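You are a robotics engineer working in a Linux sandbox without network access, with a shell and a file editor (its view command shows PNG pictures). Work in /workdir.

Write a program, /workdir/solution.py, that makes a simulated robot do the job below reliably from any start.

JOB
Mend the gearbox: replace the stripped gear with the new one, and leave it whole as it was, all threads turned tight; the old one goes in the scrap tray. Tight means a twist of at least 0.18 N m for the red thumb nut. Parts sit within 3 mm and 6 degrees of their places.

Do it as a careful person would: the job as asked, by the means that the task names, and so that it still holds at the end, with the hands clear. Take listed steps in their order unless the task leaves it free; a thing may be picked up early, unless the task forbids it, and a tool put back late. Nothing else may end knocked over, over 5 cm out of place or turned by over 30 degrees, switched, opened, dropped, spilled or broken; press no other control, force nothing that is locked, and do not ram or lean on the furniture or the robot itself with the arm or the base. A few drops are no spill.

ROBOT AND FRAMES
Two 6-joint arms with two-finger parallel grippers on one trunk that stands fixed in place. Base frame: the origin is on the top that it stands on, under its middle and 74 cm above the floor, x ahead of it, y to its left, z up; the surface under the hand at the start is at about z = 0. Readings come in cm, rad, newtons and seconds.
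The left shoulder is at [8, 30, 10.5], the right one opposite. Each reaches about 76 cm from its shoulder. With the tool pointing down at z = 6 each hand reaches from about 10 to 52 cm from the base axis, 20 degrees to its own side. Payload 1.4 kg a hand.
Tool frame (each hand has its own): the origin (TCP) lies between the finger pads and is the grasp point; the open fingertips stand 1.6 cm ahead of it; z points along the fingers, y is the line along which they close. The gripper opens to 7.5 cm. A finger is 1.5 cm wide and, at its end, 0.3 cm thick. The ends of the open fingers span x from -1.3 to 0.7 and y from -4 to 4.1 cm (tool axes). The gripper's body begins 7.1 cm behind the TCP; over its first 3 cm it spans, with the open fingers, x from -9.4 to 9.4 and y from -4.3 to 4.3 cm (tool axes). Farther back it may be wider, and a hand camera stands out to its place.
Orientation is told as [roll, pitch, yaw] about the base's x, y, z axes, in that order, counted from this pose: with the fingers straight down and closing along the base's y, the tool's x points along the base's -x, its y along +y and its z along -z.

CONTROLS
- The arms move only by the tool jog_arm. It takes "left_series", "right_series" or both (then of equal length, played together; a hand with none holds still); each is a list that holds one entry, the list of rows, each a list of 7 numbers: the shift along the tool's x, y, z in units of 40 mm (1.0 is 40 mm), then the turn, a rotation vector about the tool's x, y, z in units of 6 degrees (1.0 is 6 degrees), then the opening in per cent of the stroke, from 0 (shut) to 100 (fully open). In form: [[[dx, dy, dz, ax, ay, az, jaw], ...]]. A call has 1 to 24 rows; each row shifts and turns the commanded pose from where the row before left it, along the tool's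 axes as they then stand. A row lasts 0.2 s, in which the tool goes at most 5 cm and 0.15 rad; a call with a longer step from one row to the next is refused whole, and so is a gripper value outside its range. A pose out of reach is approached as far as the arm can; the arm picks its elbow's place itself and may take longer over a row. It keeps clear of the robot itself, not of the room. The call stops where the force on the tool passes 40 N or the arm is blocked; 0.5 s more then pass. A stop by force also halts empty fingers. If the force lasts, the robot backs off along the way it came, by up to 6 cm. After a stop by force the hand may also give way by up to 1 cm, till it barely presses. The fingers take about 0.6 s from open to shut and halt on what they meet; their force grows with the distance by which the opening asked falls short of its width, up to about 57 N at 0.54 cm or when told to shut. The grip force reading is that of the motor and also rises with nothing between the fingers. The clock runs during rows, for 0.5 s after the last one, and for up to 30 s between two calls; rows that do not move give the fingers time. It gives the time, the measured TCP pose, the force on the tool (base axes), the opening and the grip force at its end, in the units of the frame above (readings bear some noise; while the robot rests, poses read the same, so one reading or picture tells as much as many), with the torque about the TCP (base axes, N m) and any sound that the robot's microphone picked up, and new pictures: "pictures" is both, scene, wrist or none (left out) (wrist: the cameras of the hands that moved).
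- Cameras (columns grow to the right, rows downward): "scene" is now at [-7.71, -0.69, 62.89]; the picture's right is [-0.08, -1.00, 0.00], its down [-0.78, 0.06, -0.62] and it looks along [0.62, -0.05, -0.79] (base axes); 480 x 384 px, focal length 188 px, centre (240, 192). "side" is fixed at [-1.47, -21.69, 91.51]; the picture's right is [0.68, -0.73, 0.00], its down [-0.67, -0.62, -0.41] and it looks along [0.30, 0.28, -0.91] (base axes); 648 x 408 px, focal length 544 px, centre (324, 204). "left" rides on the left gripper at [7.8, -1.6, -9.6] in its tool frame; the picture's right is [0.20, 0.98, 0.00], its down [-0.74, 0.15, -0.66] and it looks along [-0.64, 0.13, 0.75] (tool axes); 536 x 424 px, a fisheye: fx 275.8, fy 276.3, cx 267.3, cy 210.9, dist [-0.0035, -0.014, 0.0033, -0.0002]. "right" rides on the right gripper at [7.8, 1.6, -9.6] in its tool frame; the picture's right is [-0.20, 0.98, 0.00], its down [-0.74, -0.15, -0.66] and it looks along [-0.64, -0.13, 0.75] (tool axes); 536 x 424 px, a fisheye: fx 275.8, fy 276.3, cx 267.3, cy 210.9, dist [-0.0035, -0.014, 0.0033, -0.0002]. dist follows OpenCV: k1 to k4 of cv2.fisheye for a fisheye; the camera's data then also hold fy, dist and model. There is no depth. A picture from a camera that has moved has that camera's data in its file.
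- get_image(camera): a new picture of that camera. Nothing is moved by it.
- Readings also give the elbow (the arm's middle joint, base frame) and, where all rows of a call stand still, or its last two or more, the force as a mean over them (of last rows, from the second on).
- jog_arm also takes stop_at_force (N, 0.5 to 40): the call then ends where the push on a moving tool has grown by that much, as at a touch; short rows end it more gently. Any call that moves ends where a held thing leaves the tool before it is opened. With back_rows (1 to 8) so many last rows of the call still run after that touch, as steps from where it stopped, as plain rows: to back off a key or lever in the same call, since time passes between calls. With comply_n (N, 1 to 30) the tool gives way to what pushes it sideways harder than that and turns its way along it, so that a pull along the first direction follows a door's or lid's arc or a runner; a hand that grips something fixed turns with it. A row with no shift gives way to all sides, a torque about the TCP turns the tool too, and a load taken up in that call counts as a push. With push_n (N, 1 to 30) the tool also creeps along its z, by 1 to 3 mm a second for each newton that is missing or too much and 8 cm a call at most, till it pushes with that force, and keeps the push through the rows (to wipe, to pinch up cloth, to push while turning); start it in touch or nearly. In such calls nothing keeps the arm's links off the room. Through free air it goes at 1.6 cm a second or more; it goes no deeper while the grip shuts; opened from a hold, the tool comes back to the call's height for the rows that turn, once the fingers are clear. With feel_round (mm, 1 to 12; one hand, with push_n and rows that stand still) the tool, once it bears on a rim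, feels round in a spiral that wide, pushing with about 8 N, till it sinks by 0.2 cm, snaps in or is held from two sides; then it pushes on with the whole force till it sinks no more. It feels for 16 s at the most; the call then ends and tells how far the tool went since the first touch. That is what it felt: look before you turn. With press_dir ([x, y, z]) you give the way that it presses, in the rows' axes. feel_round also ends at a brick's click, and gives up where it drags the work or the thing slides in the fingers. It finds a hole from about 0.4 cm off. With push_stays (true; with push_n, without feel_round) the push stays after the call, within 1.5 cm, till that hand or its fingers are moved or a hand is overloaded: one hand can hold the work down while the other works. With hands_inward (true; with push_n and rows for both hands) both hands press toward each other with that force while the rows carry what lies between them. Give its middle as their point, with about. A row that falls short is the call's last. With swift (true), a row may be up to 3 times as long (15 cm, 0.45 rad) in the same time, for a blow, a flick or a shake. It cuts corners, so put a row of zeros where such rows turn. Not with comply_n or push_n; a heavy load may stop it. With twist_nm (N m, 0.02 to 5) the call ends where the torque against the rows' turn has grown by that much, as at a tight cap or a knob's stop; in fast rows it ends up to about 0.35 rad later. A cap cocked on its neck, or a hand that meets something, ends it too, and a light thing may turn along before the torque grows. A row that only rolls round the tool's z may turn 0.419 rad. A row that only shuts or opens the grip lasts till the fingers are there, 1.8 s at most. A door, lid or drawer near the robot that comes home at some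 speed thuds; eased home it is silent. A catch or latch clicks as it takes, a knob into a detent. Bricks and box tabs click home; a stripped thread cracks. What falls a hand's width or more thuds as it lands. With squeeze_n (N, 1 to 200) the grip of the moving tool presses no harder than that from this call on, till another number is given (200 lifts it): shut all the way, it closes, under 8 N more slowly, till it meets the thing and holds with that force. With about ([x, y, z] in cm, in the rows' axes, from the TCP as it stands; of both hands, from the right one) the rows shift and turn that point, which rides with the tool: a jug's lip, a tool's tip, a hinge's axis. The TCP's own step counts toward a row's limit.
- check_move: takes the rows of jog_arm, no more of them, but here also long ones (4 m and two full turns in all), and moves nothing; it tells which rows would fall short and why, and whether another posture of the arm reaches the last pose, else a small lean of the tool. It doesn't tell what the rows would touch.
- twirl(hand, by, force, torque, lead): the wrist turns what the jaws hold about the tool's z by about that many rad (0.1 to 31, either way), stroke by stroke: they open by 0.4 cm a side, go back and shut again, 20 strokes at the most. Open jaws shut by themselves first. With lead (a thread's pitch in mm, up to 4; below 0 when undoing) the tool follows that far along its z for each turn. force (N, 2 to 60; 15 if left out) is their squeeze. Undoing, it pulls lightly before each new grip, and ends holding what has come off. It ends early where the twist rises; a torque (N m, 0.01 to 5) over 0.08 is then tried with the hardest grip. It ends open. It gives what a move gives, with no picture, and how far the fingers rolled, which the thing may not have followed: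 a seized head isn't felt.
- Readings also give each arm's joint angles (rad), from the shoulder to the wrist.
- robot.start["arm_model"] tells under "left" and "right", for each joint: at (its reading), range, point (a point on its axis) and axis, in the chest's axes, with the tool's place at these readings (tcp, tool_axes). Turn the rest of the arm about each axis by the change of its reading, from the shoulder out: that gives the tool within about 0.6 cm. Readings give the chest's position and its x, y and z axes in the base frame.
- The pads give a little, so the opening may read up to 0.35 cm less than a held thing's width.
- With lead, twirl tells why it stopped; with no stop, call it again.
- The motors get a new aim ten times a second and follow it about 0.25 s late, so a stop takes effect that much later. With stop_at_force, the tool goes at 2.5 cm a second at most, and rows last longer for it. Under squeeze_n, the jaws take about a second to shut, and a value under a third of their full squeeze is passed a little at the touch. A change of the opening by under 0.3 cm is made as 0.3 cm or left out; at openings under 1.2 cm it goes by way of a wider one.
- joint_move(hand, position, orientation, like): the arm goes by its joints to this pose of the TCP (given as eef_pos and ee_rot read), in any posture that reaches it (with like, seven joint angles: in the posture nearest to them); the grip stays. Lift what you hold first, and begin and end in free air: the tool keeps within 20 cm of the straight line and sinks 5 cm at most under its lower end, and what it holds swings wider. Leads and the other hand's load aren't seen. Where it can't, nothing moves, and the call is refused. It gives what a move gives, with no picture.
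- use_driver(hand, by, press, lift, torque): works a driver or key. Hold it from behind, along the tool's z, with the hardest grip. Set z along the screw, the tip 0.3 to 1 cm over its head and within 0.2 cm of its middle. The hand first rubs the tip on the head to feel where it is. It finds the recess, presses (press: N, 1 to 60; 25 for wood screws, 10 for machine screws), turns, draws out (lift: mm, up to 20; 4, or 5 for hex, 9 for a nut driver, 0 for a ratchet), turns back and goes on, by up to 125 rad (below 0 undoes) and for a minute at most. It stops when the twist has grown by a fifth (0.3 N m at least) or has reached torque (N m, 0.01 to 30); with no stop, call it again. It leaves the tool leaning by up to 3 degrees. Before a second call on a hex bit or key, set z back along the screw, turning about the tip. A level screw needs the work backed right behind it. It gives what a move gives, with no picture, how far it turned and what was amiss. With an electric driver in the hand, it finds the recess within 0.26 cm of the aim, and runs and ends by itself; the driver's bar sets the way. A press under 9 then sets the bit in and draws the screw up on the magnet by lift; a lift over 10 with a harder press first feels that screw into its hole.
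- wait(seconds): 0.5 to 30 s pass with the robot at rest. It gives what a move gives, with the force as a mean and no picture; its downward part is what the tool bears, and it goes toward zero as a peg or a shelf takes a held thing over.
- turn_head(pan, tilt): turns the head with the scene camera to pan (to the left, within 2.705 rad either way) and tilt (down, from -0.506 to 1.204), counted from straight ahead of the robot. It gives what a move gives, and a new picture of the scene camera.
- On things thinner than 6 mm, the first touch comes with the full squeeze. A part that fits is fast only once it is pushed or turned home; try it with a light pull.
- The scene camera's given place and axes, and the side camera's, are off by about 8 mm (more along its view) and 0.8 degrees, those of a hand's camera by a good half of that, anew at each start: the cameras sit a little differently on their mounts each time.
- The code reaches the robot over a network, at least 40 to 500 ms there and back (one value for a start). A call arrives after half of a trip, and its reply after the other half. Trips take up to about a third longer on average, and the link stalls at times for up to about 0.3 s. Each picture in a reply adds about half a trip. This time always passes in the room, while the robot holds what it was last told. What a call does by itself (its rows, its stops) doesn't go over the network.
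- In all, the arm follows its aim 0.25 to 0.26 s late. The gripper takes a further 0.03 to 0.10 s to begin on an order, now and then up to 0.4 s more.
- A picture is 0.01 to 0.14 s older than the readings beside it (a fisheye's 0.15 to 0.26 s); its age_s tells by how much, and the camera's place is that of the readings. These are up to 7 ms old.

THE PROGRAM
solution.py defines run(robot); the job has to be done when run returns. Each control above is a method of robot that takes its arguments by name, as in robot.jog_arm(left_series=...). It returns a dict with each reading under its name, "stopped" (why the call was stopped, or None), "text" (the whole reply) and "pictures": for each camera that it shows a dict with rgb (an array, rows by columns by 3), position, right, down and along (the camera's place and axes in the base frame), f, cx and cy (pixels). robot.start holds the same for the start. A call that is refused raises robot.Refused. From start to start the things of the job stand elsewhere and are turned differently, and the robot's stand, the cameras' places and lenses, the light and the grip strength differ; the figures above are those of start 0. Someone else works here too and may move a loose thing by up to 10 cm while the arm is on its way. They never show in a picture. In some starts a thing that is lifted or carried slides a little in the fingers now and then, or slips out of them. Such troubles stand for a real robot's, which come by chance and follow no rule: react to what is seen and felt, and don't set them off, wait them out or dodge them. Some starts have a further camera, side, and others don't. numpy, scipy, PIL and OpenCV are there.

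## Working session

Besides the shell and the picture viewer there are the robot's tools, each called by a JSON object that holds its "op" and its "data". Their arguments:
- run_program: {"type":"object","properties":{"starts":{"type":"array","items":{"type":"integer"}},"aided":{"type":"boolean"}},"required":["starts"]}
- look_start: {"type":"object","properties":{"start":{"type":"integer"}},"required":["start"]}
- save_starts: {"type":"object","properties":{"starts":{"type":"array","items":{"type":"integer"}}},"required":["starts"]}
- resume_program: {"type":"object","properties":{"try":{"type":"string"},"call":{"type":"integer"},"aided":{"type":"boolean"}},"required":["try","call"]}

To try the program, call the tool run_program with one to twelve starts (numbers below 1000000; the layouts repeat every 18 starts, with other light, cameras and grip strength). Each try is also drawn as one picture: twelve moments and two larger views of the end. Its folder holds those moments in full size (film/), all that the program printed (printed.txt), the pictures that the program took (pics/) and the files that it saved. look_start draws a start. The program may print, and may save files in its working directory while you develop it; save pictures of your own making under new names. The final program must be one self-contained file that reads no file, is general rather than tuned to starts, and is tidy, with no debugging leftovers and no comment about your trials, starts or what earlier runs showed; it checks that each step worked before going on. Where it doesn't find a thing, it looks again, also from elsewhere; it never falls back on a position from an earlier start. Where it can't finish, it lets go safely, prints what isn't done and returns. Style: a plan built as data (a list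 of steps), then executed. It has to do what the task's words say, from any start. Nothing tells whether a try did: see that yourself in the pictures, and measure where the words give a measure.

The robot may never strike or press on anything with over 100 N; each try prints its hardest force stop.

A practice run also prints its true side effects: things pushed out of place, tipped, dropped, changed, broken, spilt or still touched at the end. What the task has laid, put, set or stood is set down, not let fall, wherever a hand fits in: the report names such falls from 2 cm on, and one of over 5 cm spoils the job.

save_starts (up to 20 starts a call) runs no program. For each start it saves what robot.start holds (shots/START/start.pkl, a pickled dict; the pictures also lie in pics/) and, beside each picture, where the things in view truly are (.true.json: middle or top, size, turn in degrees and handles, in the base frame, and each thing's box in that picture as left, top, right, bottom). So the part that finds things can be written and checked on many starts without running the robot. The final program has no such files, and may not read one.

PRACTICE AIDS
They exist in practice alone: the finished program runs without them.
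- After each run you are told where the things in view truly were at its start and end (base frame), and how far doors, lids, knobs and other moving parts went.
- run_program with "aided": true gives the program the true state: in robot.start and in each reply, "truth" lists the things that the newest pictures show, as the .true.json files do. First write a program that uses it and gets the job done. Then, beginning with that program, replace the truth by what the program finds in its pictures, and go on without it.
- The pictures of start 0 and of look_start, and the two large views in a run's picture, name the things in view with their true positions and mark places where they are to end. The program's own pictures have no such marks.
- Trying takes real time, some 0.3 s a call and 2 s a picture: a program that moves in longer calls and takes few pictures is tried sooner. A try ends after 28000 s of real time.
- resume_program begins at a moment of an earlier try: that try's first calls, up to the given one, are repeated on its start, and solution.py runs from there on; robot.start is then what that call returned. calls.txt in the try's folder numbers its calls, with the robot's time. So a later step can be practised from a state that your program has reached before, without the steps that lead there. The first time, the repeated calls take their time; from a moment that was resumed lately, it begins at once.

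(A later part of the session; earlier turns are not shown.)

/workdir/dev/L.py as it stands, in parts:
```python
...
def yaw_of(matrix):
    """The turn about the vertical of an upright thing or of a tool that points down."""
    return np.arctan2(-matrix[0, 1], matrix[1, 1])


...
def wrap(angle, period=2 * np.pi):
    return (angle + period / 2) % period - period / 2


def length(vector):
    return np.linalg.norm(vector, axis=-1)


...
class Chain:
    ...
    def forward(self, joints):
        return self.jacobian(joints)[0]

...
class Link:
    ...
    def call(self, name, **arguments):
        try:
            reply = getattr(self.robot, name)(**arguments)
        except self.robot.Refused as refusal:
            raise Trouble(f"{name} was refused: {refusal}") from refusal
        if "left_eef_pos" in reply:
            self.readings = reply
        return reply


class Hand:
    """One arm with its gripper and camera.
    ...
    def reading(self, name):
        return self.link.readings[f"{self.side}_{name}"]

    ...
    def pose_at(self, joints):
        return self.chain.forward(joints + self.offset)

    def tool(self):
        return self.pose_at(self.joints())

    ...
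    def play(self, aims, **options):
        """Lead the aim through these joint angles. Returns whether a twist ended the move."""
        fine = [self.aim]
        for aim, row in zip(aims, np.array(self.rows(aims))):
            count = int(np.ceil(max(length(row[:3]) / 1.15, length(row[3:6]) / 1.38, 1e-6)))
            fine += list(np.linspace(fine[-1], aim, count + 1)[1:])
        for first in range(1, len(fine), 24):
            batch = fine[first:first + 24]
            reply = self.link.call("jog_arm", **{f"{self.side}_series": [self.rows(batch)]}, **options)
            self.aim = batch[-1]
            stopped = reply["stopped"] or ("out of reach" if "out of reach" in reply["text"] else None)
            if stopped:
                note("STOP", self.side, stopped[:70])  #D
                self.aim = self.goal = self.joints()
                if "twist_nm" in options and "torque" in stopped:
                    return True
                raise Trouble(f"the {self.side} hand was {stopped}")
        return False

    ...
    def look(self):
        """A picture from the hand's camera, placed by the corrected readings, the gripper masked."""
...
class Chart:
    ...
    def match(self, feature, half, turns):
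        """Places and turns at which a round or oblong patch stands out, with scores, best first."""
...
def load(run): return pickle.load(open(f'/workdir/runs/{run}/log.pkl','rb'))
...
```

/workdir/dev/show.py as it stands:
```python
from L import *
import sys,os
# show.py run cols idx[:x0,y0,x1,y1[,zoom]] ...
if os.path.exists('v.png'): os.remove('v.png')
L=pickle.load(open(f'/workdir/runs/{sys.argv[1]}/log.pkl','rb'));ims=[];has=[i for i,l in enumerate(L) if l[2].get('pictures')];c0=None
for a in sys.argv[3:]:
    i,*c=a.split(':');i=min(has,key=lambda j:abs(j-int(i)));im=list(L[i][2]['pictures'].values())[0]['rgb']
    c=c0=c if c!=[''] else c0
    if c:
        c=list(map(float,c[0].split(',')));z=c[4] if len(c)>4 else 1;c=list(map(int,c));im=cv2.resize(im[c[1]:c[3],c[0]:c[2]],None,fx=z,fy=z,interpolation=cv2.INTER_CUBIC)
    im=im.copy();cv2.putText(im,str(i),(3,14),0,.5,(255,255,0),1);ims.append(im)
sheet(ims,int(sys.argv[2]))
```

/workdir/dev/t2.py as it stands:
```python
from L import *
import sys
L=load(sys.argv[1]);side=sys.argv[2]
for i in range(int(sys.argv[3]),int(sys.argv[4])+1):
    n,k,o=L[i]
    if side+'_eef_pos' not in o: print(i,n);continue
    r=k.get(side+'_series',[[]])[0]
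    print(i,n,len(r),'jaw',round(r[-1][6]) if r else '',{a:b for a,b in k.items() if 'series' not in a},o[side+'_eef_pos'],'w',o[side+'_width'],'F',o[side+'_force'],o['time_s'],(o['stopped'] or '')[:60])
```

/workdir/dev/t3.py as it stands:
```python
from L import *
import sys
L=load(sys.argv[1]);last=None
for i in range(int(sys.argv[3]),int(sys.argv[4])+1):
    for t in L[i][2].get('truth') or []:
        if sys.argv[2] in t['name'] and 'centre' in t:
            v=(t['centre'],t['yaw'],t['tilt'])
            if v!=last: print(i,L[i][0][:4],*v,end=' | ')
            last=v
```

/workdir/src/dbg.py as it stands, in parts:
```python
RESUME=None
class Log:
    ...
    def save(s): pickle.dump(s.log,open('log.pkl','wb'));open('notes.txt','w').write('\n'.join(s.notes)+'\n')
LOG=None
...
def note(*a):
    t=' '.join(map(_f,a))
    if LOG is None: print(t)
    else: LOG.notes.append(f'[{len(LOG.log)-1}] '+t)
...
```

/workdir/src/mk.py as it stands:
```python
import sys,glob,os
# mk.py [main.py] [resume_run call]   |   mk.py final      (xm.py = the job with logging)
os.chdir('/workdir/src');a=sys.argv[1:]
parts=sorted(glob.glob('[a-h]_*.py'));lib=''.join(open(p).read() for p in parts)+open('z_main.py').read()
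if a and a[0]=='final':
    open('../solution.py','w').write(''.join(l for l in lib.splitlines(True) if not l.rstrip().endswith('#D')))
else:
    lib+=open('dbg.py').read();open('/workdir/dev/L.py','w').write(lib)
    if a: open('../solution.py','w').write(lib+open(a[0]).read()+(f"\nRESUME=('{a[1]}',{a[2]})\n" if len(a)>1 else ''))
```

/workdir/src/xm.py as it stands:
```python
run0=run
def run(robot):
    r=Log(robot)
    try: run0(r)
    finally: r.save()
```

```bash
cd /workdir/dev; cat > t12.py <<'E'
import re,glob,sys,numpy as np,collections
R=collections.defaultdict(list)
for d in sorted(glob.glob(f'/workdir/runs/{sys.argv[1]}_start*')):
    for l in open(d+'/notes.txt'):
        m=re.match(r'\[(\d+)\] fit (.*?) (\d+) (\d\.\d+) \[(.*?)\] e\[(.*?)\]( y(-?\d+))?',l)
        if m:
            e=np.array(m[6].split(),float);y=abs(float(m[8] or 0));n=m[2].split()[-1]
            if m[2]=='stripped gear': n='old'
            R[n].append((int(m[3]),float(m[4]),np.linalg.norm(e[:2]),e[2],y,d.split('start')[-1],int(m[1])))
for n,r in R.items():
    good=[x for x in r if x[2]<1.3 and abs(x[3])<.7 and x[4]<4 and x[6]>110];bad=[x for x in r if (x[2]>2 or x[4]>8) and x[6]>110]
    lo=80 if n in('gearbox','cover') else 25
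    print(n,len(good),len(bad))
    print('  good, low share:',[(x[0],x[1],x[5],x[6]) for x in sorted([x for x in good if x[0]>lo],key=lambda x:x[1])[:9]])
    print('  bad, high share:',[(x[0],x[1],x[5],x[6]) for x in sorted([x for x in bad if x[0]>lo],key=lambda x:-x[1])[:9]])
E
python3 t12.py 014; cd ..; awk '/== screw the right/{f=1} /== tighten/{f=0} f' runs/014_start5/notes.txt | grep -E "line up|pull|TROUBLE|settle" | cut -c1-100 | head -30;  awk '/== screw the right/{f=1} /== tighten/{f=0} f' runs/014_start6/notes.txt | grep -E "line up|pull|TROUBLE|settle" | cut -c1-100 | head
```

```text
gearbox 111 142
  good, low share: [(134, 0.01, '17', 141), (123, 0.05, '17', 313), (125, 0.06, '17', 313), (104, 0.07, '10', 301), (163, 0.07, '17', 242), (111, 0.08, '2', 311), (141, 0.08, '7', 312), (213, 0.13, '5', 521), (82, 0.17, '10', 140)]
  bad, high share: [(85, 0.35, '6', 240), (132, 0.35, '8', 381), (196, 0.27, '16', 350), (192, 0.25, '16', 380), (170, 0.24, '16', 290), (169, 0.24, '16', 450), (195, 0.24, '16', 480), (170, 0.21, '16', 390), (174, 0.21, '16', 420)]
nut 248 8
  good, low share: [(78, 0.68, '10', 763), (77, 0.68, '10', 763), (82, 0.73, '10', 145), (82, 0.73, '10', 145), (77, 0.77, '10', 621), (84, 0.8, '0', 834), (84, 0.8, '0', 834), (78, 0.8, '10', 621), (83, 0.84, '10', 535)]
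  bad, high share: [(86, 0.91, '5', 582), (49, 0.4, '9', 571), (35, 0.34, '9', 571)]
old 9 8
  good, low share: [(78, 0.59, '17', 268), (75, 0.6, '7', 266), (91, 0.65, '1', 255), (86, 0.68, '0', 259), (82, 0.72, '6', 242), (80, 0.73, '10', 254), (87, 0.75, '5', 390), (89, 0.82, '2', 262), (99, 0.85, '9', 297)]
  bad, high share: [(44, 0.35, '0', 259), (41, 0.21, '10', 254), (26, 0.19, '5', 390), (40, 0.17, '9', 297), (26, 0.15, '2', 262), (33, 0.13, '7', 266)]
gear 60 8
  good, low share: [(80, 0.76, '8', 370), (81, 0.78, '8', 370), (75, 0.8, '4', 306), (93, 0.81, '4', 303), (74, 0.82, '4', 306), (78, 0.82, '6', 280), (79, 0.82, '9', 335), (79, 0.82, '9', 335), (74, 0.83, '10', 290)]
  bad, high share: [(36, 0.32, '17', 303), (32, 0.31, '0', 293), (33, 0.25, '17', 303), (30, 0.17, '17', 303), (42, 0.12, '17', 303), (30, 0.08, '17', 303)]
cover 102 56
  good, low share: [(138, 0.31, '5', 319), (118, 0.32, '5', 293), (102, 0.32, '5', 325), (127, 0.33, '10', 373), (99, 0.35, '5', 329), (138, 0.37, '5', 293), (104, 0.38, '5', 329), (106, 0.39, '5', 325), (111, 0.4, '5', 299)]
  bad, high share: [(157, 0.58, '5', 361), (145, 0.49, '9', 250), (143, 0.47, '5', 258), (130, 0.47, '5', 355), (130, 0.47, '5', 361), (141, 0.46, '5', 258), (139, 0.45, '5', 289), (124, 0.44, '5', 284), (144, 0.43, '5', 273)]
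[582] TROUBLE the right nut is not where it was
[595] right settle 4 [-0.38 0.26 0.11]
[615] line up 0.18 e[-0.26 0.23 -0.14] tilt1 e[-0.18 0.28 -0.04] y0
[624] right settle 8 [-0.31 0.25 0.11]
[626] line up 0.26 e[-0.18 0.21 -0.05] tilt2 e[-0.06 0.20 -0.05] y-0
[637] line up 0.30 e[-0.24 0.25 -0.04] tilt1 e[-0.17 0.28 0.00] y0
[646] right settle 8 [-0.37 0.26 0.23]
[648] line up 0.31 e[-0.12 0.19 -0.05] tilt1 e[-0.04 0.21 -0.02] y-0
[652] pull 1.27 [-2.00 -0.30 -1.30]
[652] TROUBLE the right nut has not taken the thread
[670] line up 0.20 e[-0.16 0.26 -0.03] e[-0.17 0.26 0.00] y0
[679] right settle 8 [-0.34 0.33 0.07]
[681] line up 0.33 e[-0.13 0.09 -0.07] e[-0.02 0.14 -0.03] y-0
[692] line up 0.24 e[-0.19 0.21 -0.06] e[-0.19 0.29 0.00] y0
[703] line up 0.06 e[-0.24 0.21 -0.07] e[-0.20 0.32 -0.02] y0
[707] pull 1.27 [-0.30 0.00 -0.30]
[707] TROUBLE the right nut has not taken the thread
[725] line up 0.19 e[-0.25 0.27 0.02] e[-0.20 0.28 0.01] y0
[734] right settle 8 [-0.32 0.52 0.21]
[736] line up 0.47 e[-0.09 0.12 0.00] e[-0.03 0.18 0.01] y-0
[747] line up 0.26 e[-0.13 0.24 0.00] e[-0.15 0.29 -0.00] y0
[756] right settle 8 [-0.40 0.21 -0.05]
[758] line up 0.34 e[-0.07 0.15 0.02] e[-0.06 0.22 -0.02] y-0
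[762] pull 1.18 [-0.50 -0.20 -0.50]
[762] TROUBLE the right nut has not taken the thread
[780] line up 0.27 e[-0.19 0.28 -0.05] e[-0.19 0.20 -0.00] y0
[791] line up 0.11 e[-0.17 0.24 -0.00] e[-0.16 0.22 -0.02] y0
[795] pull 1.09 [-1.20 -1.30 -0.60]
[795] TROUBLE the right nut has not taken the thread
[813] line up 0.02 e[-0.15 0.18 -0.00] tilt2 e[-0.04 0.14 -0.02] y0
[407] right settle 8 [-0.06 -0.23 -0.37]
[409] line up 0.14 e[1.44 -0.06 -0.14] e[1.63 -0.18 -0.11] y-0
[413] line up 0.05 e[1.42 -0.09 -0.16] e[1.60 -0.19 -0.12] y-1
[417] pull 1.53 [0.40 0.30 -0.50]
[417] TROUBLE the right nut has not taken the thread
[435] line up 0.14 e[1.36 -0.09 -0.13] tilt1 e[1.58 -0.20 -0.10] y-0
[441] line up 0.06 e[1.31 -0.04 -0.22] tilt1 e[1.54 -0.14 -0.12] y-0
[445] pull 0.39 [-1.40 0.10 -11.20]
[470] right settle 1 [-0.09 -0.17 -0.42]
[477] right settle 1 [-0.08 -0.18 -0.56]
```

```bash
cd /workdir/dev; cat > t13.py <<'E'
# drops and slides from truth
from L import *
import sys,glob
for d in sorted(glob.glob(f'/workdir/runs/{sys.argv[1]}_start*')):
    L=load(d.split('/')[-1]);out=[]
    for i,(n,k,o) in enumerate(L):
        if o.get('stopped') and 'left the tool' in o['stopped']:
            side=[s for s in k if 'series' in s][0][:-7];w=L[i-1][2].get(side+'_width') or L[i-2][2].get(side+'_width');name='nut' if w>2.2 else 'cover' if w<1.35 else ' gear'
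            def near(j,p):
                ts=[t for t in L[j][2].get('truth') or [] if name in t['name'] and 'centre' in t and t['name'].split()[0] not in('small','large') and (name!=' gear' or t['name'].endswith('gear'))]
                return min(ts,key=lambda t:length(np.subtract(t['centre'][:2],p[:2]))) if ts else None
            p=o[side+'_eef_pos'];p0=(L[i-1][2] if side+'_eef_pos' in L[i-1][2] else L[i-2][2])[side+'_eef_pos']
            t=near(min(i+3,len(L)-1),p);c=[t for t in o['truth'] if 'case' in t['name']]
            print(d.split('start')[-1],i,name,re.search(r'row \d+',o['stopped']).group(),'of',len(k[side+'_series'][0]),'from',np.round(p0,0),'at',np.round(p,0),'->',t and (t['centre'],t['yaw'],t['tilt']),'case',c and (c[0]['centre'][:2],c[0]['yaw']))
E
python3 t13.py 013; python3 t13.py 014; grep -h "watch" ../runs/014_start*/notes.txt | python3 -c "
import sys,re,numpy as np
for l in sys.stdin:
    v=re.findall(r'\[([^\]]*)\]',l);x=np.array(v[2].split(),float)
    if np.abs(x[:3]).max()>.3 or np.abs(x[3:]).max()>4: print(l.strip()[:34],x,v[3] if len(v)>3 else '',l.split(']')[-1].strip())
"
```

```text
3 207 cover row 4 of 18 from [25. -3. 11.] at [21. -2. 11.] -> ([18.1, -2.8, 3.5], -86.0, 46) case ([25.1, -2.9], -86.0)
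5 237 cover row 10 of 11 from [30.  0.  8.] at [30.  0. 11.] -> ([30.5, 0.3, 6.4], -115.0, 0) case ([30.6, 0.3], -115.0)
8 129 nut row 16 of 24 from [ 34. -12.   8.] at [ 36. -11.   8.] -> ([34.4, -12.3, 7.0], -114.0, 0) case ([33.3, -4.0], -83.0)
8 145 nut row 17 of 24 from [ 34. -12.   8.] at [ 36. -11.   8.] -> ([34.4, -12.3, 7.0], -115.0, 0) case ([33.3, -4.0], -83.0)
8 161 nut row 15 of 24 from [ 34. -12.   8.] at [ 36. -12.   8.] -> ([34.4, -12.4, 7.0], -107.0, 0) case ([33.3, -4.0], -83.0)
8 178 nut row 14 of 24 from [ 34. -12.   8.] at [ 36. -12.   8.] -> ([34.3, -12.4, 7.0], -138.0, 0) case ([33.3, -4.0], -83.0)
9 243 cover row 10 of 10 from [19. -4.  8.] at [19. -4. 11.] -> ([18.6, -4.3, 7.5], -113.0, 0) case ([18.8, -4.1], -113.0)
9 267 cover row 10 of 17 from [19. -4. 12.] at [34. -8. 11.] -> ([33.3, -7.4, 1.2], -120.0, 0) case ([18.8, -4.1], -113.0)
[232] watch left nut 48 0.80 56 1. [-0.09  0.    0.39 -0.18 -0.54 -0.  ] -0.80 0.00 -0.24 
[226] watch left nut 62 0.95 63 1. [-0.37  0.    0.1  -0.12  0.84  0.  ] 1.31 -0.02 -0.20 tilt3
[687] watch cover 148 0.94 98 0.56 [-0.31  0.11 -0.32  1.32  2.72  1.26] 0.55 -0.11 0.32 y0 tilt1
[735] watch cover 126 0.74 96 0.46 [-0.44  0.17 -0.44  1.59  1.59  1.4 ] 0.56 -0.12 0.29 y0 tilt1
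[761] watch cover 121 0.65 91 0.20 [-0.23  0.14 -0.36  1.45  1.71  1.37] 0.72 -0.09 0.04 y0
[772] watch cover 130 0.80 90 0.28 [-0.28  0.15 -0.41  1.86  2.61  1.34] 0.74 -0.22 0.12 y-0 tilt1
[810] watch cover 105 0.64 112 0.4 [-0.17  0.13 -0.32  1.26 -0.84  0.02] 0.76 -0.16 0.08 y0
[826] watch cover 137 0.78 101 0.5 [-0.28  0.15 -0.38  1.75  1.93  0.93] 0.59 -0.14 0.24 y-0 tilt1
[864] watch cover 67 0.14 109 0.50 [-0.54  0.17 -0.95  1.76  5.18  1.01] 0.97 0.32 -0.12 y1 tilt1
[875] watch cover 67 0.23 144 0.90 [-0.04 -0.01 -0.49 -0.43  2.05 -0.37] 0.66 -0.14 0.42 y-0 tilt2
[935] watch cover 59 0.23 119 0.38 [ 0.36  0.24  0.2   2.13 -0.87  0.17] 0.92 0.02 -0.37 y0 tilt1
[946] watch cover 46 0.24 102 0.29 [-0.07  0.34  0.02  1.18 -0.84  0.18] 1.07 0.40 -0.59 y0 tilt1
[957] watch cover 51 0.22 93 0.26  [0.33 0.2  0.29 1.93 2.39 1.6 ] 0.91 0.02 -0.37 y1 tilt1
[984] watch cover 51 0.17 93 0.30  [0.33 0.19 0.31 1.88 2.73 1.76] 0.73 0.11 -0.30 y2 tilt1
[995] watch cover 59 0.23 94 0.26  [0.31 0.21 0.27 1.81 3.1  1.94] 0.91 0.06 -0.28 y2 tilt1
[1022] watch cover 59 0.31 101 0.3 [0.32 0.23 0.21 2.22 0.43 0.59] 0.91 0.16 -0.35 y1 tilt1
[1080] watch cover 50 0.17 103 0.2 [-0.16  0.38 -0.07  1.13 -0.7   0.06] 1.18 0.46 -0.64 y-1 tilt1
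[359] watch cover 136 0.74 137 0.7 [ 0.02  0.01 -0.33 -0.1   0.36 -0.06] 0.06 0.31 0.19 y1 tilt1
[121] watch right nut 55 0.76 62 1 [ 0.11 -0.01 -0.4   0.32 -1.63  0.  ] 0.86 0.13 0.08 tilt1
[364] watch cover 58 0.32 128 0.72 [-0.08  0.03 -0.42 -0.09 -0.44 -0.6 ] 1.26 -0.03 0.20 y-1
[223] watch left nut 56 1.00 57 1. [ 0.31 -0.01 -0.13  0.05 -2.65  0.  ] 0.36 0.39 -0.08 tilt2
```

```bash
cd /workdir/dev; python3 t2.py 014_start8 right 118 133 | cut -c1-150; python3 t3.py 014_start8 "thumb" 120 130 | tr '|' '\n' | grep -v " 4\.[0-9]," | tr '\n' '|' | cut -c1-700; echo; awk -F'[][]' '$2>100 && $2<200' ../runs/014_start8/notes.txt | grep -vE "fit " | cut -c1-100 | head -24
```

```text
118 jog_arm 24 jaw 49 {} [35.07, -12.0, 7.84] w 3.74 F [2.1, 1.0, 0.7] 279.1 
119 jog_arm 8 jaw 49 {} [34.91, -11.97, 7.88] w 3.74 F [0.5, -0.2, 0.4] 281.7 
120 jog_arm 2 jaw 49 {} [34.54, -12.18, 8.15] w 3.74 F [1.4, 1.6, -0.6] 283.1 
121 jog_arm 1 jaw 0 {'squeeze_n': 30} [34.4, -12.14, 8.04] w 2.5 F [0.8, 0.7, 1.0] 284.9 
122 jog_arm 24 jaw 0 {} [34.49, -12.12, 8.12] w 2.46 F [-1.7, -1.3, 0.4] 290.7 
123 jog_arm 8 jaw 0 {} [34.64, -12.15, 8.14] w 2.46 F [0.7, 0.7, 2.9] 293.2 
124 jog_arm 1 jaw 49 {} [34.93, -11.83, 8.03] w 3.68 F [0.3, 0.8, 0.0] 294.4 
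125 jog_arm 24 jaw 49 {} [34.8, -11.76, 7.88] w 3.68 F [0.3, 0.5, 0.3] 300.2 
126 jog_arm 8 jaw 49 {} [34.8, -11.73, 7.98] w 3.68 F [1.5, 0.8, 1.1] 302.7 
127 jog_arm 2 jaw 49 {} [34.53, -12.01, 8.18] w 3.68 F [1.8, 0.6, 0.6] 304.1 
128 jog_arm 1 jaw 0 {'squeeze_n': 30} [34.41, -12.04, 8.19] w 2.5 F [2.0, 2.0, 0.5] 305.6 
129 jog_arm 24 jaw 0 {} [35.95, -11.26, 8.23] w 0.0 F [1.3, 0.5, 0.8] 309.9 stopped in row 16 (right hand): the held thing left the tool
130 jog_arm 1 jaw 0 {} [36.2, -11.19, 8.21] w 0.0 F [0.9, 0.3, -0.2] 311.0 
131 jog_arm 1 jaw 40 {} [36.17, -11.18, 8.22] w 3.01 F [-0.2, -1.3, -0.5] 312.4 
132 jog_arm 1 jaw 53 {} [36.1, -11.24, 8.23] w 4.0 F [-0.5, -0.4, -0.6] 313.7 
133 check_move
 120 jog_ [34.4, -12.3, 6.9] 92.0 0 | 121 jog_ [34.4, -12.3, 6.9] 92.0 0 | 122 jog_ [34.4, -12.3, 7.0] -102.0 0 | 123 jog_ [34.4, -12.3, 7.0] -51.0 1 | 124 jog_ [34.4, -12.3, 7.0] -50.0 0 | 125 jog_ [34.4, -12.3, 7.0] -103.0 1 | 126 jog_ [34.4, -12.3, 7.0] -111.0 0 | 127 jog_ [34.4, -12.3, 7.0] -111.0 0 | 128 jog_ [34.4, -12.3, 7.0] -111.0 0 | 129 jog_ [34.4, -12.3, 7.0] -114.0 0 | 130 jog_ [34.4, -12.3, 7.0] -114.0 0 | |

[129] STOP right stopped in row 16 (right hand): the held thing left the tool; the comm
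[129] TROUBLE the right hand was stopped in row 16 (right hand): the held thing left the tool; the c
[129] == undo the right nut
[133] choose right [34.42 -12.30 7.64] -7.28 0.04 0.60
[143] unscrew right nut 220.02 6.18
[145] STOP right stopped in row 17 (right hand): the held thing left the tool; the comm
[145] TROUBLE the right hand was stopped in row 17 (right hand): the held thing left the tool; the c
[145] == undo the right nut
[149] choose right [34.41 -12.36 7.64] -7.38 0.04 0.60
[159] unscrew right nut 220.02 6.18
[161] STOP right stopped in row 15 (right hand): the held thing left the tool; the comm
[161] TROUBLE the right hand was stopped in row 15 (right hand): the held thing left the tool; the c
[161] == undo the right nut
[165] choose right [34.42 -12.37 7.64] -7.45 0.04 0.60
[175] unscrew right nut 220.02 6.17
[178] STOP right stopped in row 14 (right hand): the held thing left the tool; the comm
[178] TROUBLE the right hand was stopped in row 14 (right hand): the held thing left the tool; the c
[178] == undo the right nut
[182] choose right [34.39 -12.34 7.65] -7.42 0.04 0.60
[192] unscrew right nut 220.02 6.15
[197] pull 1.01 [-0.10 0.10 -1.10]
[197] off at 6.21
[198] places right nut 894 [0.41]
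[199] choose right [34.00 -26.00 2.10] -30.00 0.00 0.57
```

```bash
cd /workdir; cat > src/x7.py <<'E'
roll0=Hand.roll
def roll(self,angle,turn=.13,**o):
    if len(LOG.log)<=RESUME[1]: return roll0(self,angle,turn,**o)
    c=self.pose_at(self.goal)[:3,3]
    for k in range(10):
        roll0(self,angle/12)
        R=LOG.log[-1][2];T=[t for t in R['truth'] if 'centre' in t and 'nut' in t['name'] and t['centre'][1]<0]
        note('RO',np.degrees(yaw_of(self.tool())),self.tool()[:3,3]-c,self.chain.forward(self.aim+self.offset)[:3,3]-c,self.reading('width'),self.reading('grasp_force'),self.reading('force'),self.reading('ft_torque')[2],[(t['centre'],t['yaw'],t['tilt']) for t in T])
        if k%3==0: self.look()
    raise SystemExit
Hand.roll=roll
run0=run
def run(robot):
    r=Log(robot)
    try: run0(r)
    except SystemExit: pass
    finally: r.save()
E
sed -i 's/^RESUME=None/RESUME=None/' src/dbg.py; python3 src/mk.py x7.py 014_start8 128
```

```text
(no output)
```

{"op": "resume_program", "data": {"try": "014_start8", "call": 128, "aided": true}}

```text
start 8: the program ran to its end; ended at 411 s after 68 calls; force stops 0; side effects: gear nut1 is still touched; picture: runs/017_start8/film.png
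truly, at the start (base frame, cm): gearbox case middle [33.3, -4.0, 3.2], turned -82.0 degrees; small gear middle [32.7, 0.8, 3.9], turned -82.0 degrees; large gear middle [33.8, -7.6, 3.9], turned -82.0 degrees; new gear middle [23.6, -28.9, 1.6], turned -86.0 degrees; gearbox cover middle [33.3, -4.0, 6.4], turned -82.0 degrees; red thumb nut middle [32.2, 4.3, 6.4], turned -82.0 degrees; red thumb nut middle [34.4, -12.3, 6.4], turned -82.0 degrees; stripped gear middle [33.3, -2.8, 3.9], turned -74.0 degrees; scrap tray top [27.9, 17.8, 0.4], turned -96.0 degrees; blue spares tray middle [27.1, -35.2, 0.5], turned -94.0 degrees; scrap tray middle [27.9, 17.8, 1.6], turned -96.0 degrees; green plug middle [26.0, 43.2, 0.7], turned 180.0 degrees; blue plug middle [20.7, 43.4, 0.7], turned -180.0 degrees; gearbox leaflet middle [53.2, -3.9, 13.3], turned -89.0 degrees; shirt basket middle [34.0, -63.2, 4.0], turned 180.0 degrees; teal club t-shirt middle [33.1, -64.2, 3.9], its own corners (two of the hem, then the upper outer ends) [[41.2, -64.7, 0.6], [33.6, -66.5, 0.5], [31.5, -54.4, 0.5], [39.2, -71.5, 0.7]], the middle of its top edge [23.9, -58.9, 0.6], 17% lying open
truly, at the end (base frame, cm): gearbox case middle [33.3, -4.0, 3.2], turned -83.0 degrees; small gear middle [32.7, 0.7, 3.9], turned -83.0 degrees; large gear middle [33.8, -7.7, 3.9], turned -82.0 degrees; new gear middle [23.6, -28.9, 1.6], turned -86.0 degrees; gearbox cover middle [33.3, -4.0, 6.4], turned -83.0 degrees; red thumb nut middle [32.2, 4.3, 6.4], turned -82.0 degrees; red thumb nut middle [34.4, -12.3, 7.0], turned 59.0 degrees; stripped gear middle [33.3, -2.9, 3.9], turned -74.0 degrees; scrap tray top [27.9, 17.8, 0.4], turned -96.0 degrees; scrap tray middle [27.9, 17.8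, 1.6], turned -96.0 degrees; green plug middle [26.0, 43.2, 0.7], turned 180.0 degrees; blue plug middle [20.7, 43.4, 0.7], turned -180.0 degrees; gearbox leaflet middle [53.2, -3.9, 13.3], turned -89.0 degrees; blue spares tray middle [27.1, -35.2, 0.5], turned -94.0 degrees
undo the right nut - the right hand was stopped in row 3 (right hand): the held thing left the tool; the commanded pose is now the measured one
undo the right nut - the right hand was stopped in row 3 (right hand): the held thing left the tool; the commanded pose is now the measured one
```

```bash
cd /workdir; awk -F'[][]' '$2>128' runs/017_start8/notes.txt | grep -E "RO|STOP" | cut -c1-170 | head -14; cd dev; python3 show.py 017_start8 4 131:180,100,360,280,2.6 136: 141: 146:
```

```text
[129] RO -63.85 [0.04 -0.19 -0.08] [0.09 -0.13 -0.06] 2.46 26.20 [-2.60 -0.80 -0.60] -0.25 [[[34.40 -12.30 7.00] -107.00 0]]
[132] RO -46.13 [-0.18 0.12 -0.03] [-0.09 0.14 -0.06] 2.50 28.60 [-1.50 -1.20 -0.60] -0.31 [[[34.40 -12.30 7.00] -107.00 0]]
[133] RO -28.13 [0.05 -0.06 -0.03] [-0.08 0.13 -0.06] 2.46 25.70 [-2.00 -0.80 0.10] -0.35 [[[34.40 -12.30 7.00] -107.00 0]]
[134] RO -8.96 [0.39 -0.07 -0.03] [-0.07 0.13 -0.07] 2.46 25.80 [-1.10 -3.90 -0.30] -0.15 [[[34.40 -12.30 7.00] -107.00 0]]
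[137] RO 8.74 [0.61 0.09 0.02] [-0.06 0.13 -0.07] 2.46 25.20 [-0.20 -1.50 0.00] -0.33 [[[34.40 -12.30 7.00] -107.00 0]]
[138] STOP right stopped in row 3 (right hand): the held thing left the tool; the comma
[138] TROUBLE the right hand was stopped in row 3 (right hand): the held thing left the tool; the commanded pose is now the measured one
[154] RO -64.09 [-0.02 -0.28 -0.13] [0.09 -0.13 -0.06] 2.46 25.90 [-1.00 -0.10 -1.40] -0.18 [[[34.40 -12.30 7.00] -107.00 0]]
[157] RO -46.90 [0.07 -0.26 -0.11] [-0.09 0.15 -0.06] 2.50 28.80 [-2.20 -2.30 -0.80] -0.34 [[[34.40 -12.30 7.00] -107.00 0]]
[158] RO -28.73 [-0.02 -0.09 -0.08] [-0.08 0.14 -0.06] 2.46 25.90 [-2.00 -1.20 -2.10] -0.32 [[[34.40 -12.30 7.00] -107.00 0]]
[159] RO -9.08 [0.31 -0.11 -0.03] [-0.08 0.14 -0.06] 2.46 26.30 [0.10 -0.40 -0.80] -0.21 [[[34.40 -12.30 7.00] -107.00 0]]
[162] RO 8.16 [0.43 0.03 -0.05] [-0.07 0.14 -0.07] 2.46 26.20 [-1.90 -1.40 -1.30] -0.30 [[[34.40 -12.30 7.00] -107.00 0]]
[163] STOP right stopped in row 3 (right hand): the held thing left the tool; the comma
[163] TROUBLE the right hand was stopped in row 3 (right hand): the held thing left the tool; the commanded pose is now the measured one
```

View /workdir/dev/v.png

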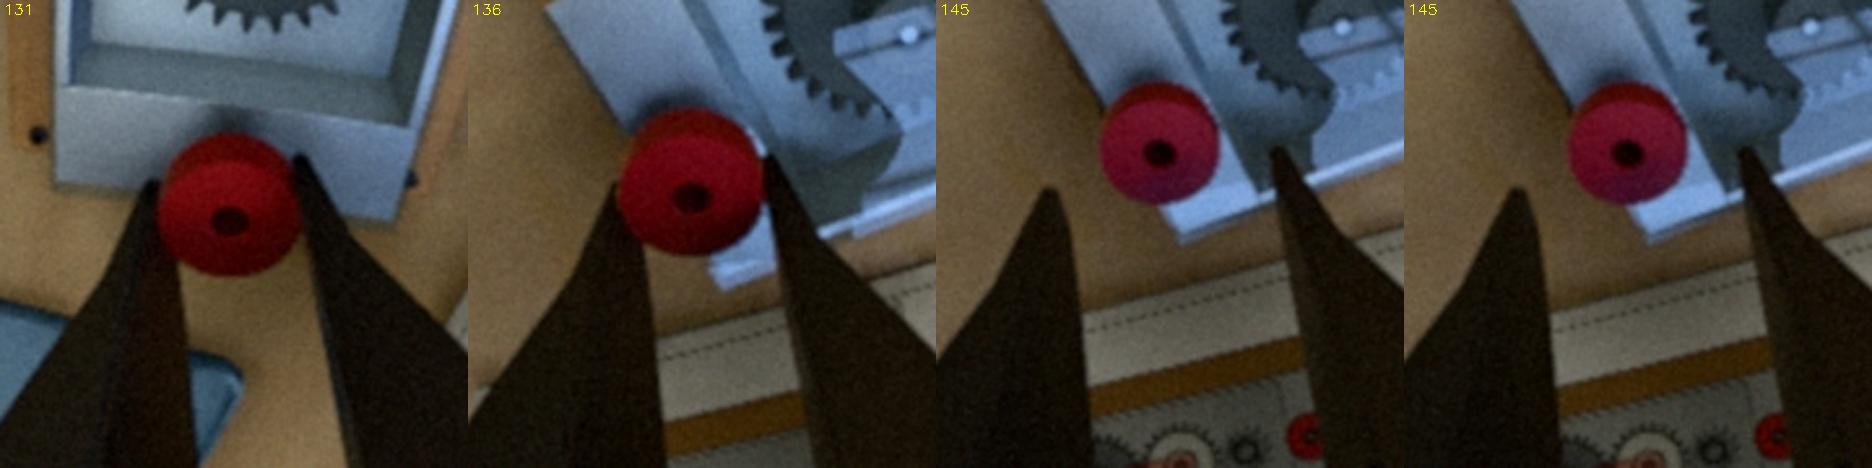

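```bash
cd /workdir/dev; cat > t14.py <<'E'
from L import *
import sys,glob
for d in sorted(glob.glob(f'/workdir/runs/{sys.argv[1]}_start*')):
    L=load(d.split('/')[-1]);out=[]
    def nut(j,p):
        ts=[t for t in L[j][2].get('truth') or [] if 'nut' in t['name'] and 'centre' in t];return min(ts,key=lambda t:length(np.subtract(t['centre'][:2],p[:2])))
    for i,(n,k,o) in enumerate(L):
        if 'twist_nm' in k and o['stopped']:
            side=[s for s in k if 'series' in s][0][:-7];p=o[side+'_eef_pos'];a,b=nut(i-1,p),nut(i,p)
            turned=np.degrees(wrap(L[i-1][2][side+'_ee_rot'][2]-o[side+'_ee_rot'][2]))
            if b['centre'][2]>6.45: out.append(f"{i} {k['twist_nm']} z{b['centre'][2]} tool{turned:.0f} nut{wrap(a['yaw']-b['yaw'],360):.0f} {re.search(r'row .?. ',o['stopped']).group()}of{len(k[side+'_series'][0])}")
    print(d.split('start')[-1],out)
E
python3 t14.py 014; python3 t2.py 014_start1 left 728 734 | cut -c1-140
```

```text
0 []
1 ['670 0.1 z6.9 tool2 nut3 row 3 of24', '733 0.28 z6.9 tool3 nut3 row 5 of24']
10 ['479 0.1 z6.5 tool13 nut12 row 4 of24']
16 []
17 ['617 0.1 z6.7 tool19 nut19 row 4 of24']
2 ['1160 0.1 z6.9 tool8 nut8 row 3 of24', '1262 0.28 z6.8 tool36 nut36 row 22 of24']
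4 []
5 []
6 []
7 ['601 0.1 z6.6 tool17 nut18 row 4 of24']
8 ['500 0.1 z6.8 tool21 nut21 row 5 of24', '575 0.28 z6.7 tool5 nut5 row 6 of24', '658 0.1 z6.8 tool31 nut30 row 7 of24', '821 0.28 z6.6 tool40 nut40 row 23 of24']
9 []
728 jog_arm 14 jaw 53 {} [20.86, 4.86, 7.97] w 4.0 F [0.1, 0.8, 0.8] 1244.2 
729 jog_arm 2 jaw 53 {} [20.95, 4.88, 7.96] w 4.0 F [-0.1, 0.2, -0.3] 1245.1 
730 jog_arm 2 jaw 53 {} [21.02, 4.78, 7.93] w 4.0 F [1.8, 0.0, -0.3] 1246.1 
731 jog_arm 2 jaw 53 {} [20.69, 4.78, 7.96] w 4.0 F [-0.4, -0.1, 0.7] 1247.0 
732 jog_arm 1 jaw 0 {'squeeze_n': 200} [20.6, 4.73, 7.94] w 2.48 F [1.1, 0.2, 1.4] 1248.0 
733 jog_arm 24 jaw 0 {'twist_nm': 0.28} [20.69, 4.69, 7.94] w 2.48 F [1.1, -0.4, -0.4] 1249.5 stopped in row 5 (left hand): the torque grew 
734 jog_arm 1 jaw 53 {} [20.66, 4.69, 7.94] w 4.0 F [-0.3, -1.3, -0.5] 1250.5 
```

```bash
cd /workdir; awk '/== fit the cover/{f=1} /== screw/{f=0} f' runs/014_start2/notes.txt | grep -E "press|TROUBLE|seated|fit cover|==|settle" | awk '!/press/ || (++n%4==1)' | cut -c1-125 | sed -n '8,34p'; cd dev; python3 t3.py 014_start2 cover 835 925 | cut -c1-900; python3 show.py 014_start2 4 826:100,0,420,280,1.5 864: 875: 905: 913: 918: 935: 946:
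```

```text
[674] right settle 8 [-0.22 -0.36 -0.02]
[685] right settle 8 [-0.27 -0.42 -0.61]
[696] right settle 8 [0.11 0.22 0.27]
[699] press 1.10 [0.40 2.50 13.60]
[712] right settle 8 [-0.40 -0.60 -0.02]
[726] press 1.07 [0.30 3.70 12.20]
[746] press 1.01 [0.50 2.50 11.60]
[759] right settle 8 [-0.35 -0.39 -0.51]
[770] right settle 8 [-0.28 -0.20 0.22]
[781] right settle 8 [-0.54 -0.67 -0.47]
[792] right settle 8 [-0.41 -0.44 -0.08]
[795] press 1.03 [0.20 2.80 12.70]
[808] right settle 8 [-0.46 -0.53 -0.35]
[819] right settle 8 [-0.62 -0.52 0.18]
[827] press 1.01 [0.90 1.90 13.80]
[840] right settle 8 [-0.20 -0.41 -0.46]
[876] press -0.03 [-0.30 -0.90 6.10]
[881] fit cover 156 0.57 [26.42 -2.11 4.53 1.91 0.90 -102.78] e[0.92 0.19 -0.67] y0
[881] fit cover 159 0.55 [26.43 -2.10 4.52 1.88 0.83 -102.83] e[0.93 0.20 -0.68] y0
[881] seated cover [-0.55 0.21 -0.71 -0.13 -0.06 0.21]
[881] TROUBLE the cover is not on its seat
[881] == fit the cover
[886] fit cover 146 0.60 [26.47 -2.06 4.45 1.63 -0.26 -103.11] e[0.97 0.24 -0.75] y-0
[886] fit cover 143 0.47 [26.39 -2.36 4.41 0.91 -0.94 -103.14] e[0.89 -0.06 -0.79] y-0
[889] fit cover 136 0.60 [26.41 -2.20 4.39 0.79 -0.37 -103.28] e[0.91 0.10 -0.81] y-0
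[889] fit cover 139 0.67 [26.40 -2.23 4.40 0.87 -0.34 -103.30] e[0.90 0.07 -0.80] y-0
[894] right settle 4 [-0.45 -0.28 -1.57]
835 jog_ [25.5, -2.0, 8.6] -103.0 1 | 836 jog_ [25.7, -1.9, 8.1] -103.0 1 | 837 jog_ [25.4, -2.2, 7.7] -103.0 2 | 838 jog_ [25.3, -2.4, 7.5] -103.0 2 | 839 jog_ [25.4, -2.2, 8.0] -103.0 2 | 840 jog_ [25.4, -2.0, 8.3] -103.0 1 | 843 jog_ [25.4, -1.9, 8.3] -103.0 0 | 844 jog_ [25.4, -2.0, 8.0] -103.0 1 | 845 jog_ [25.2, -2.3, 7.6] -103.0 1 | 846 jog_ [25.5, -2.0, 8.0] -103.0 1 | 848 jog_ [25.4, -2.1, 8.2] -103.0 1 | 849 jog_ [25.2, -2.3, 7.5] -103.0 2 | 850 jog_ [25.3, -2.2, 8.0] -103.0 2 | 851 jog_ [25.3, -2.0, 7.9] -103.0 2 | 854 jog_ [25.8, -1.9, 7.6] -103.0 1 | 856 jog_ [25.4, -2.5, 7.6] -103.0 1 | 857 jog_ [25.8, -1.8, 8.4] -103.0 1 | 859 jog_ [25.4, -2.4, 7.5] -103.0 2 | 860 jog_ [25.3, -2.5, 6.5] -103.0 1 | 861 jog_ [25.4, -2.3, 7.1] -103.0 1 | 866 jog_ [25.4, -2.3, 7.0] -103.0 2 | 867 jog_ [25.3, -2.4, 7.4] -103.0 2 | 868 jog_ [25.4, -2.3, 7.3] -103.0 2 | 869 jog_ [25.4, -2.3, 7.1]
```

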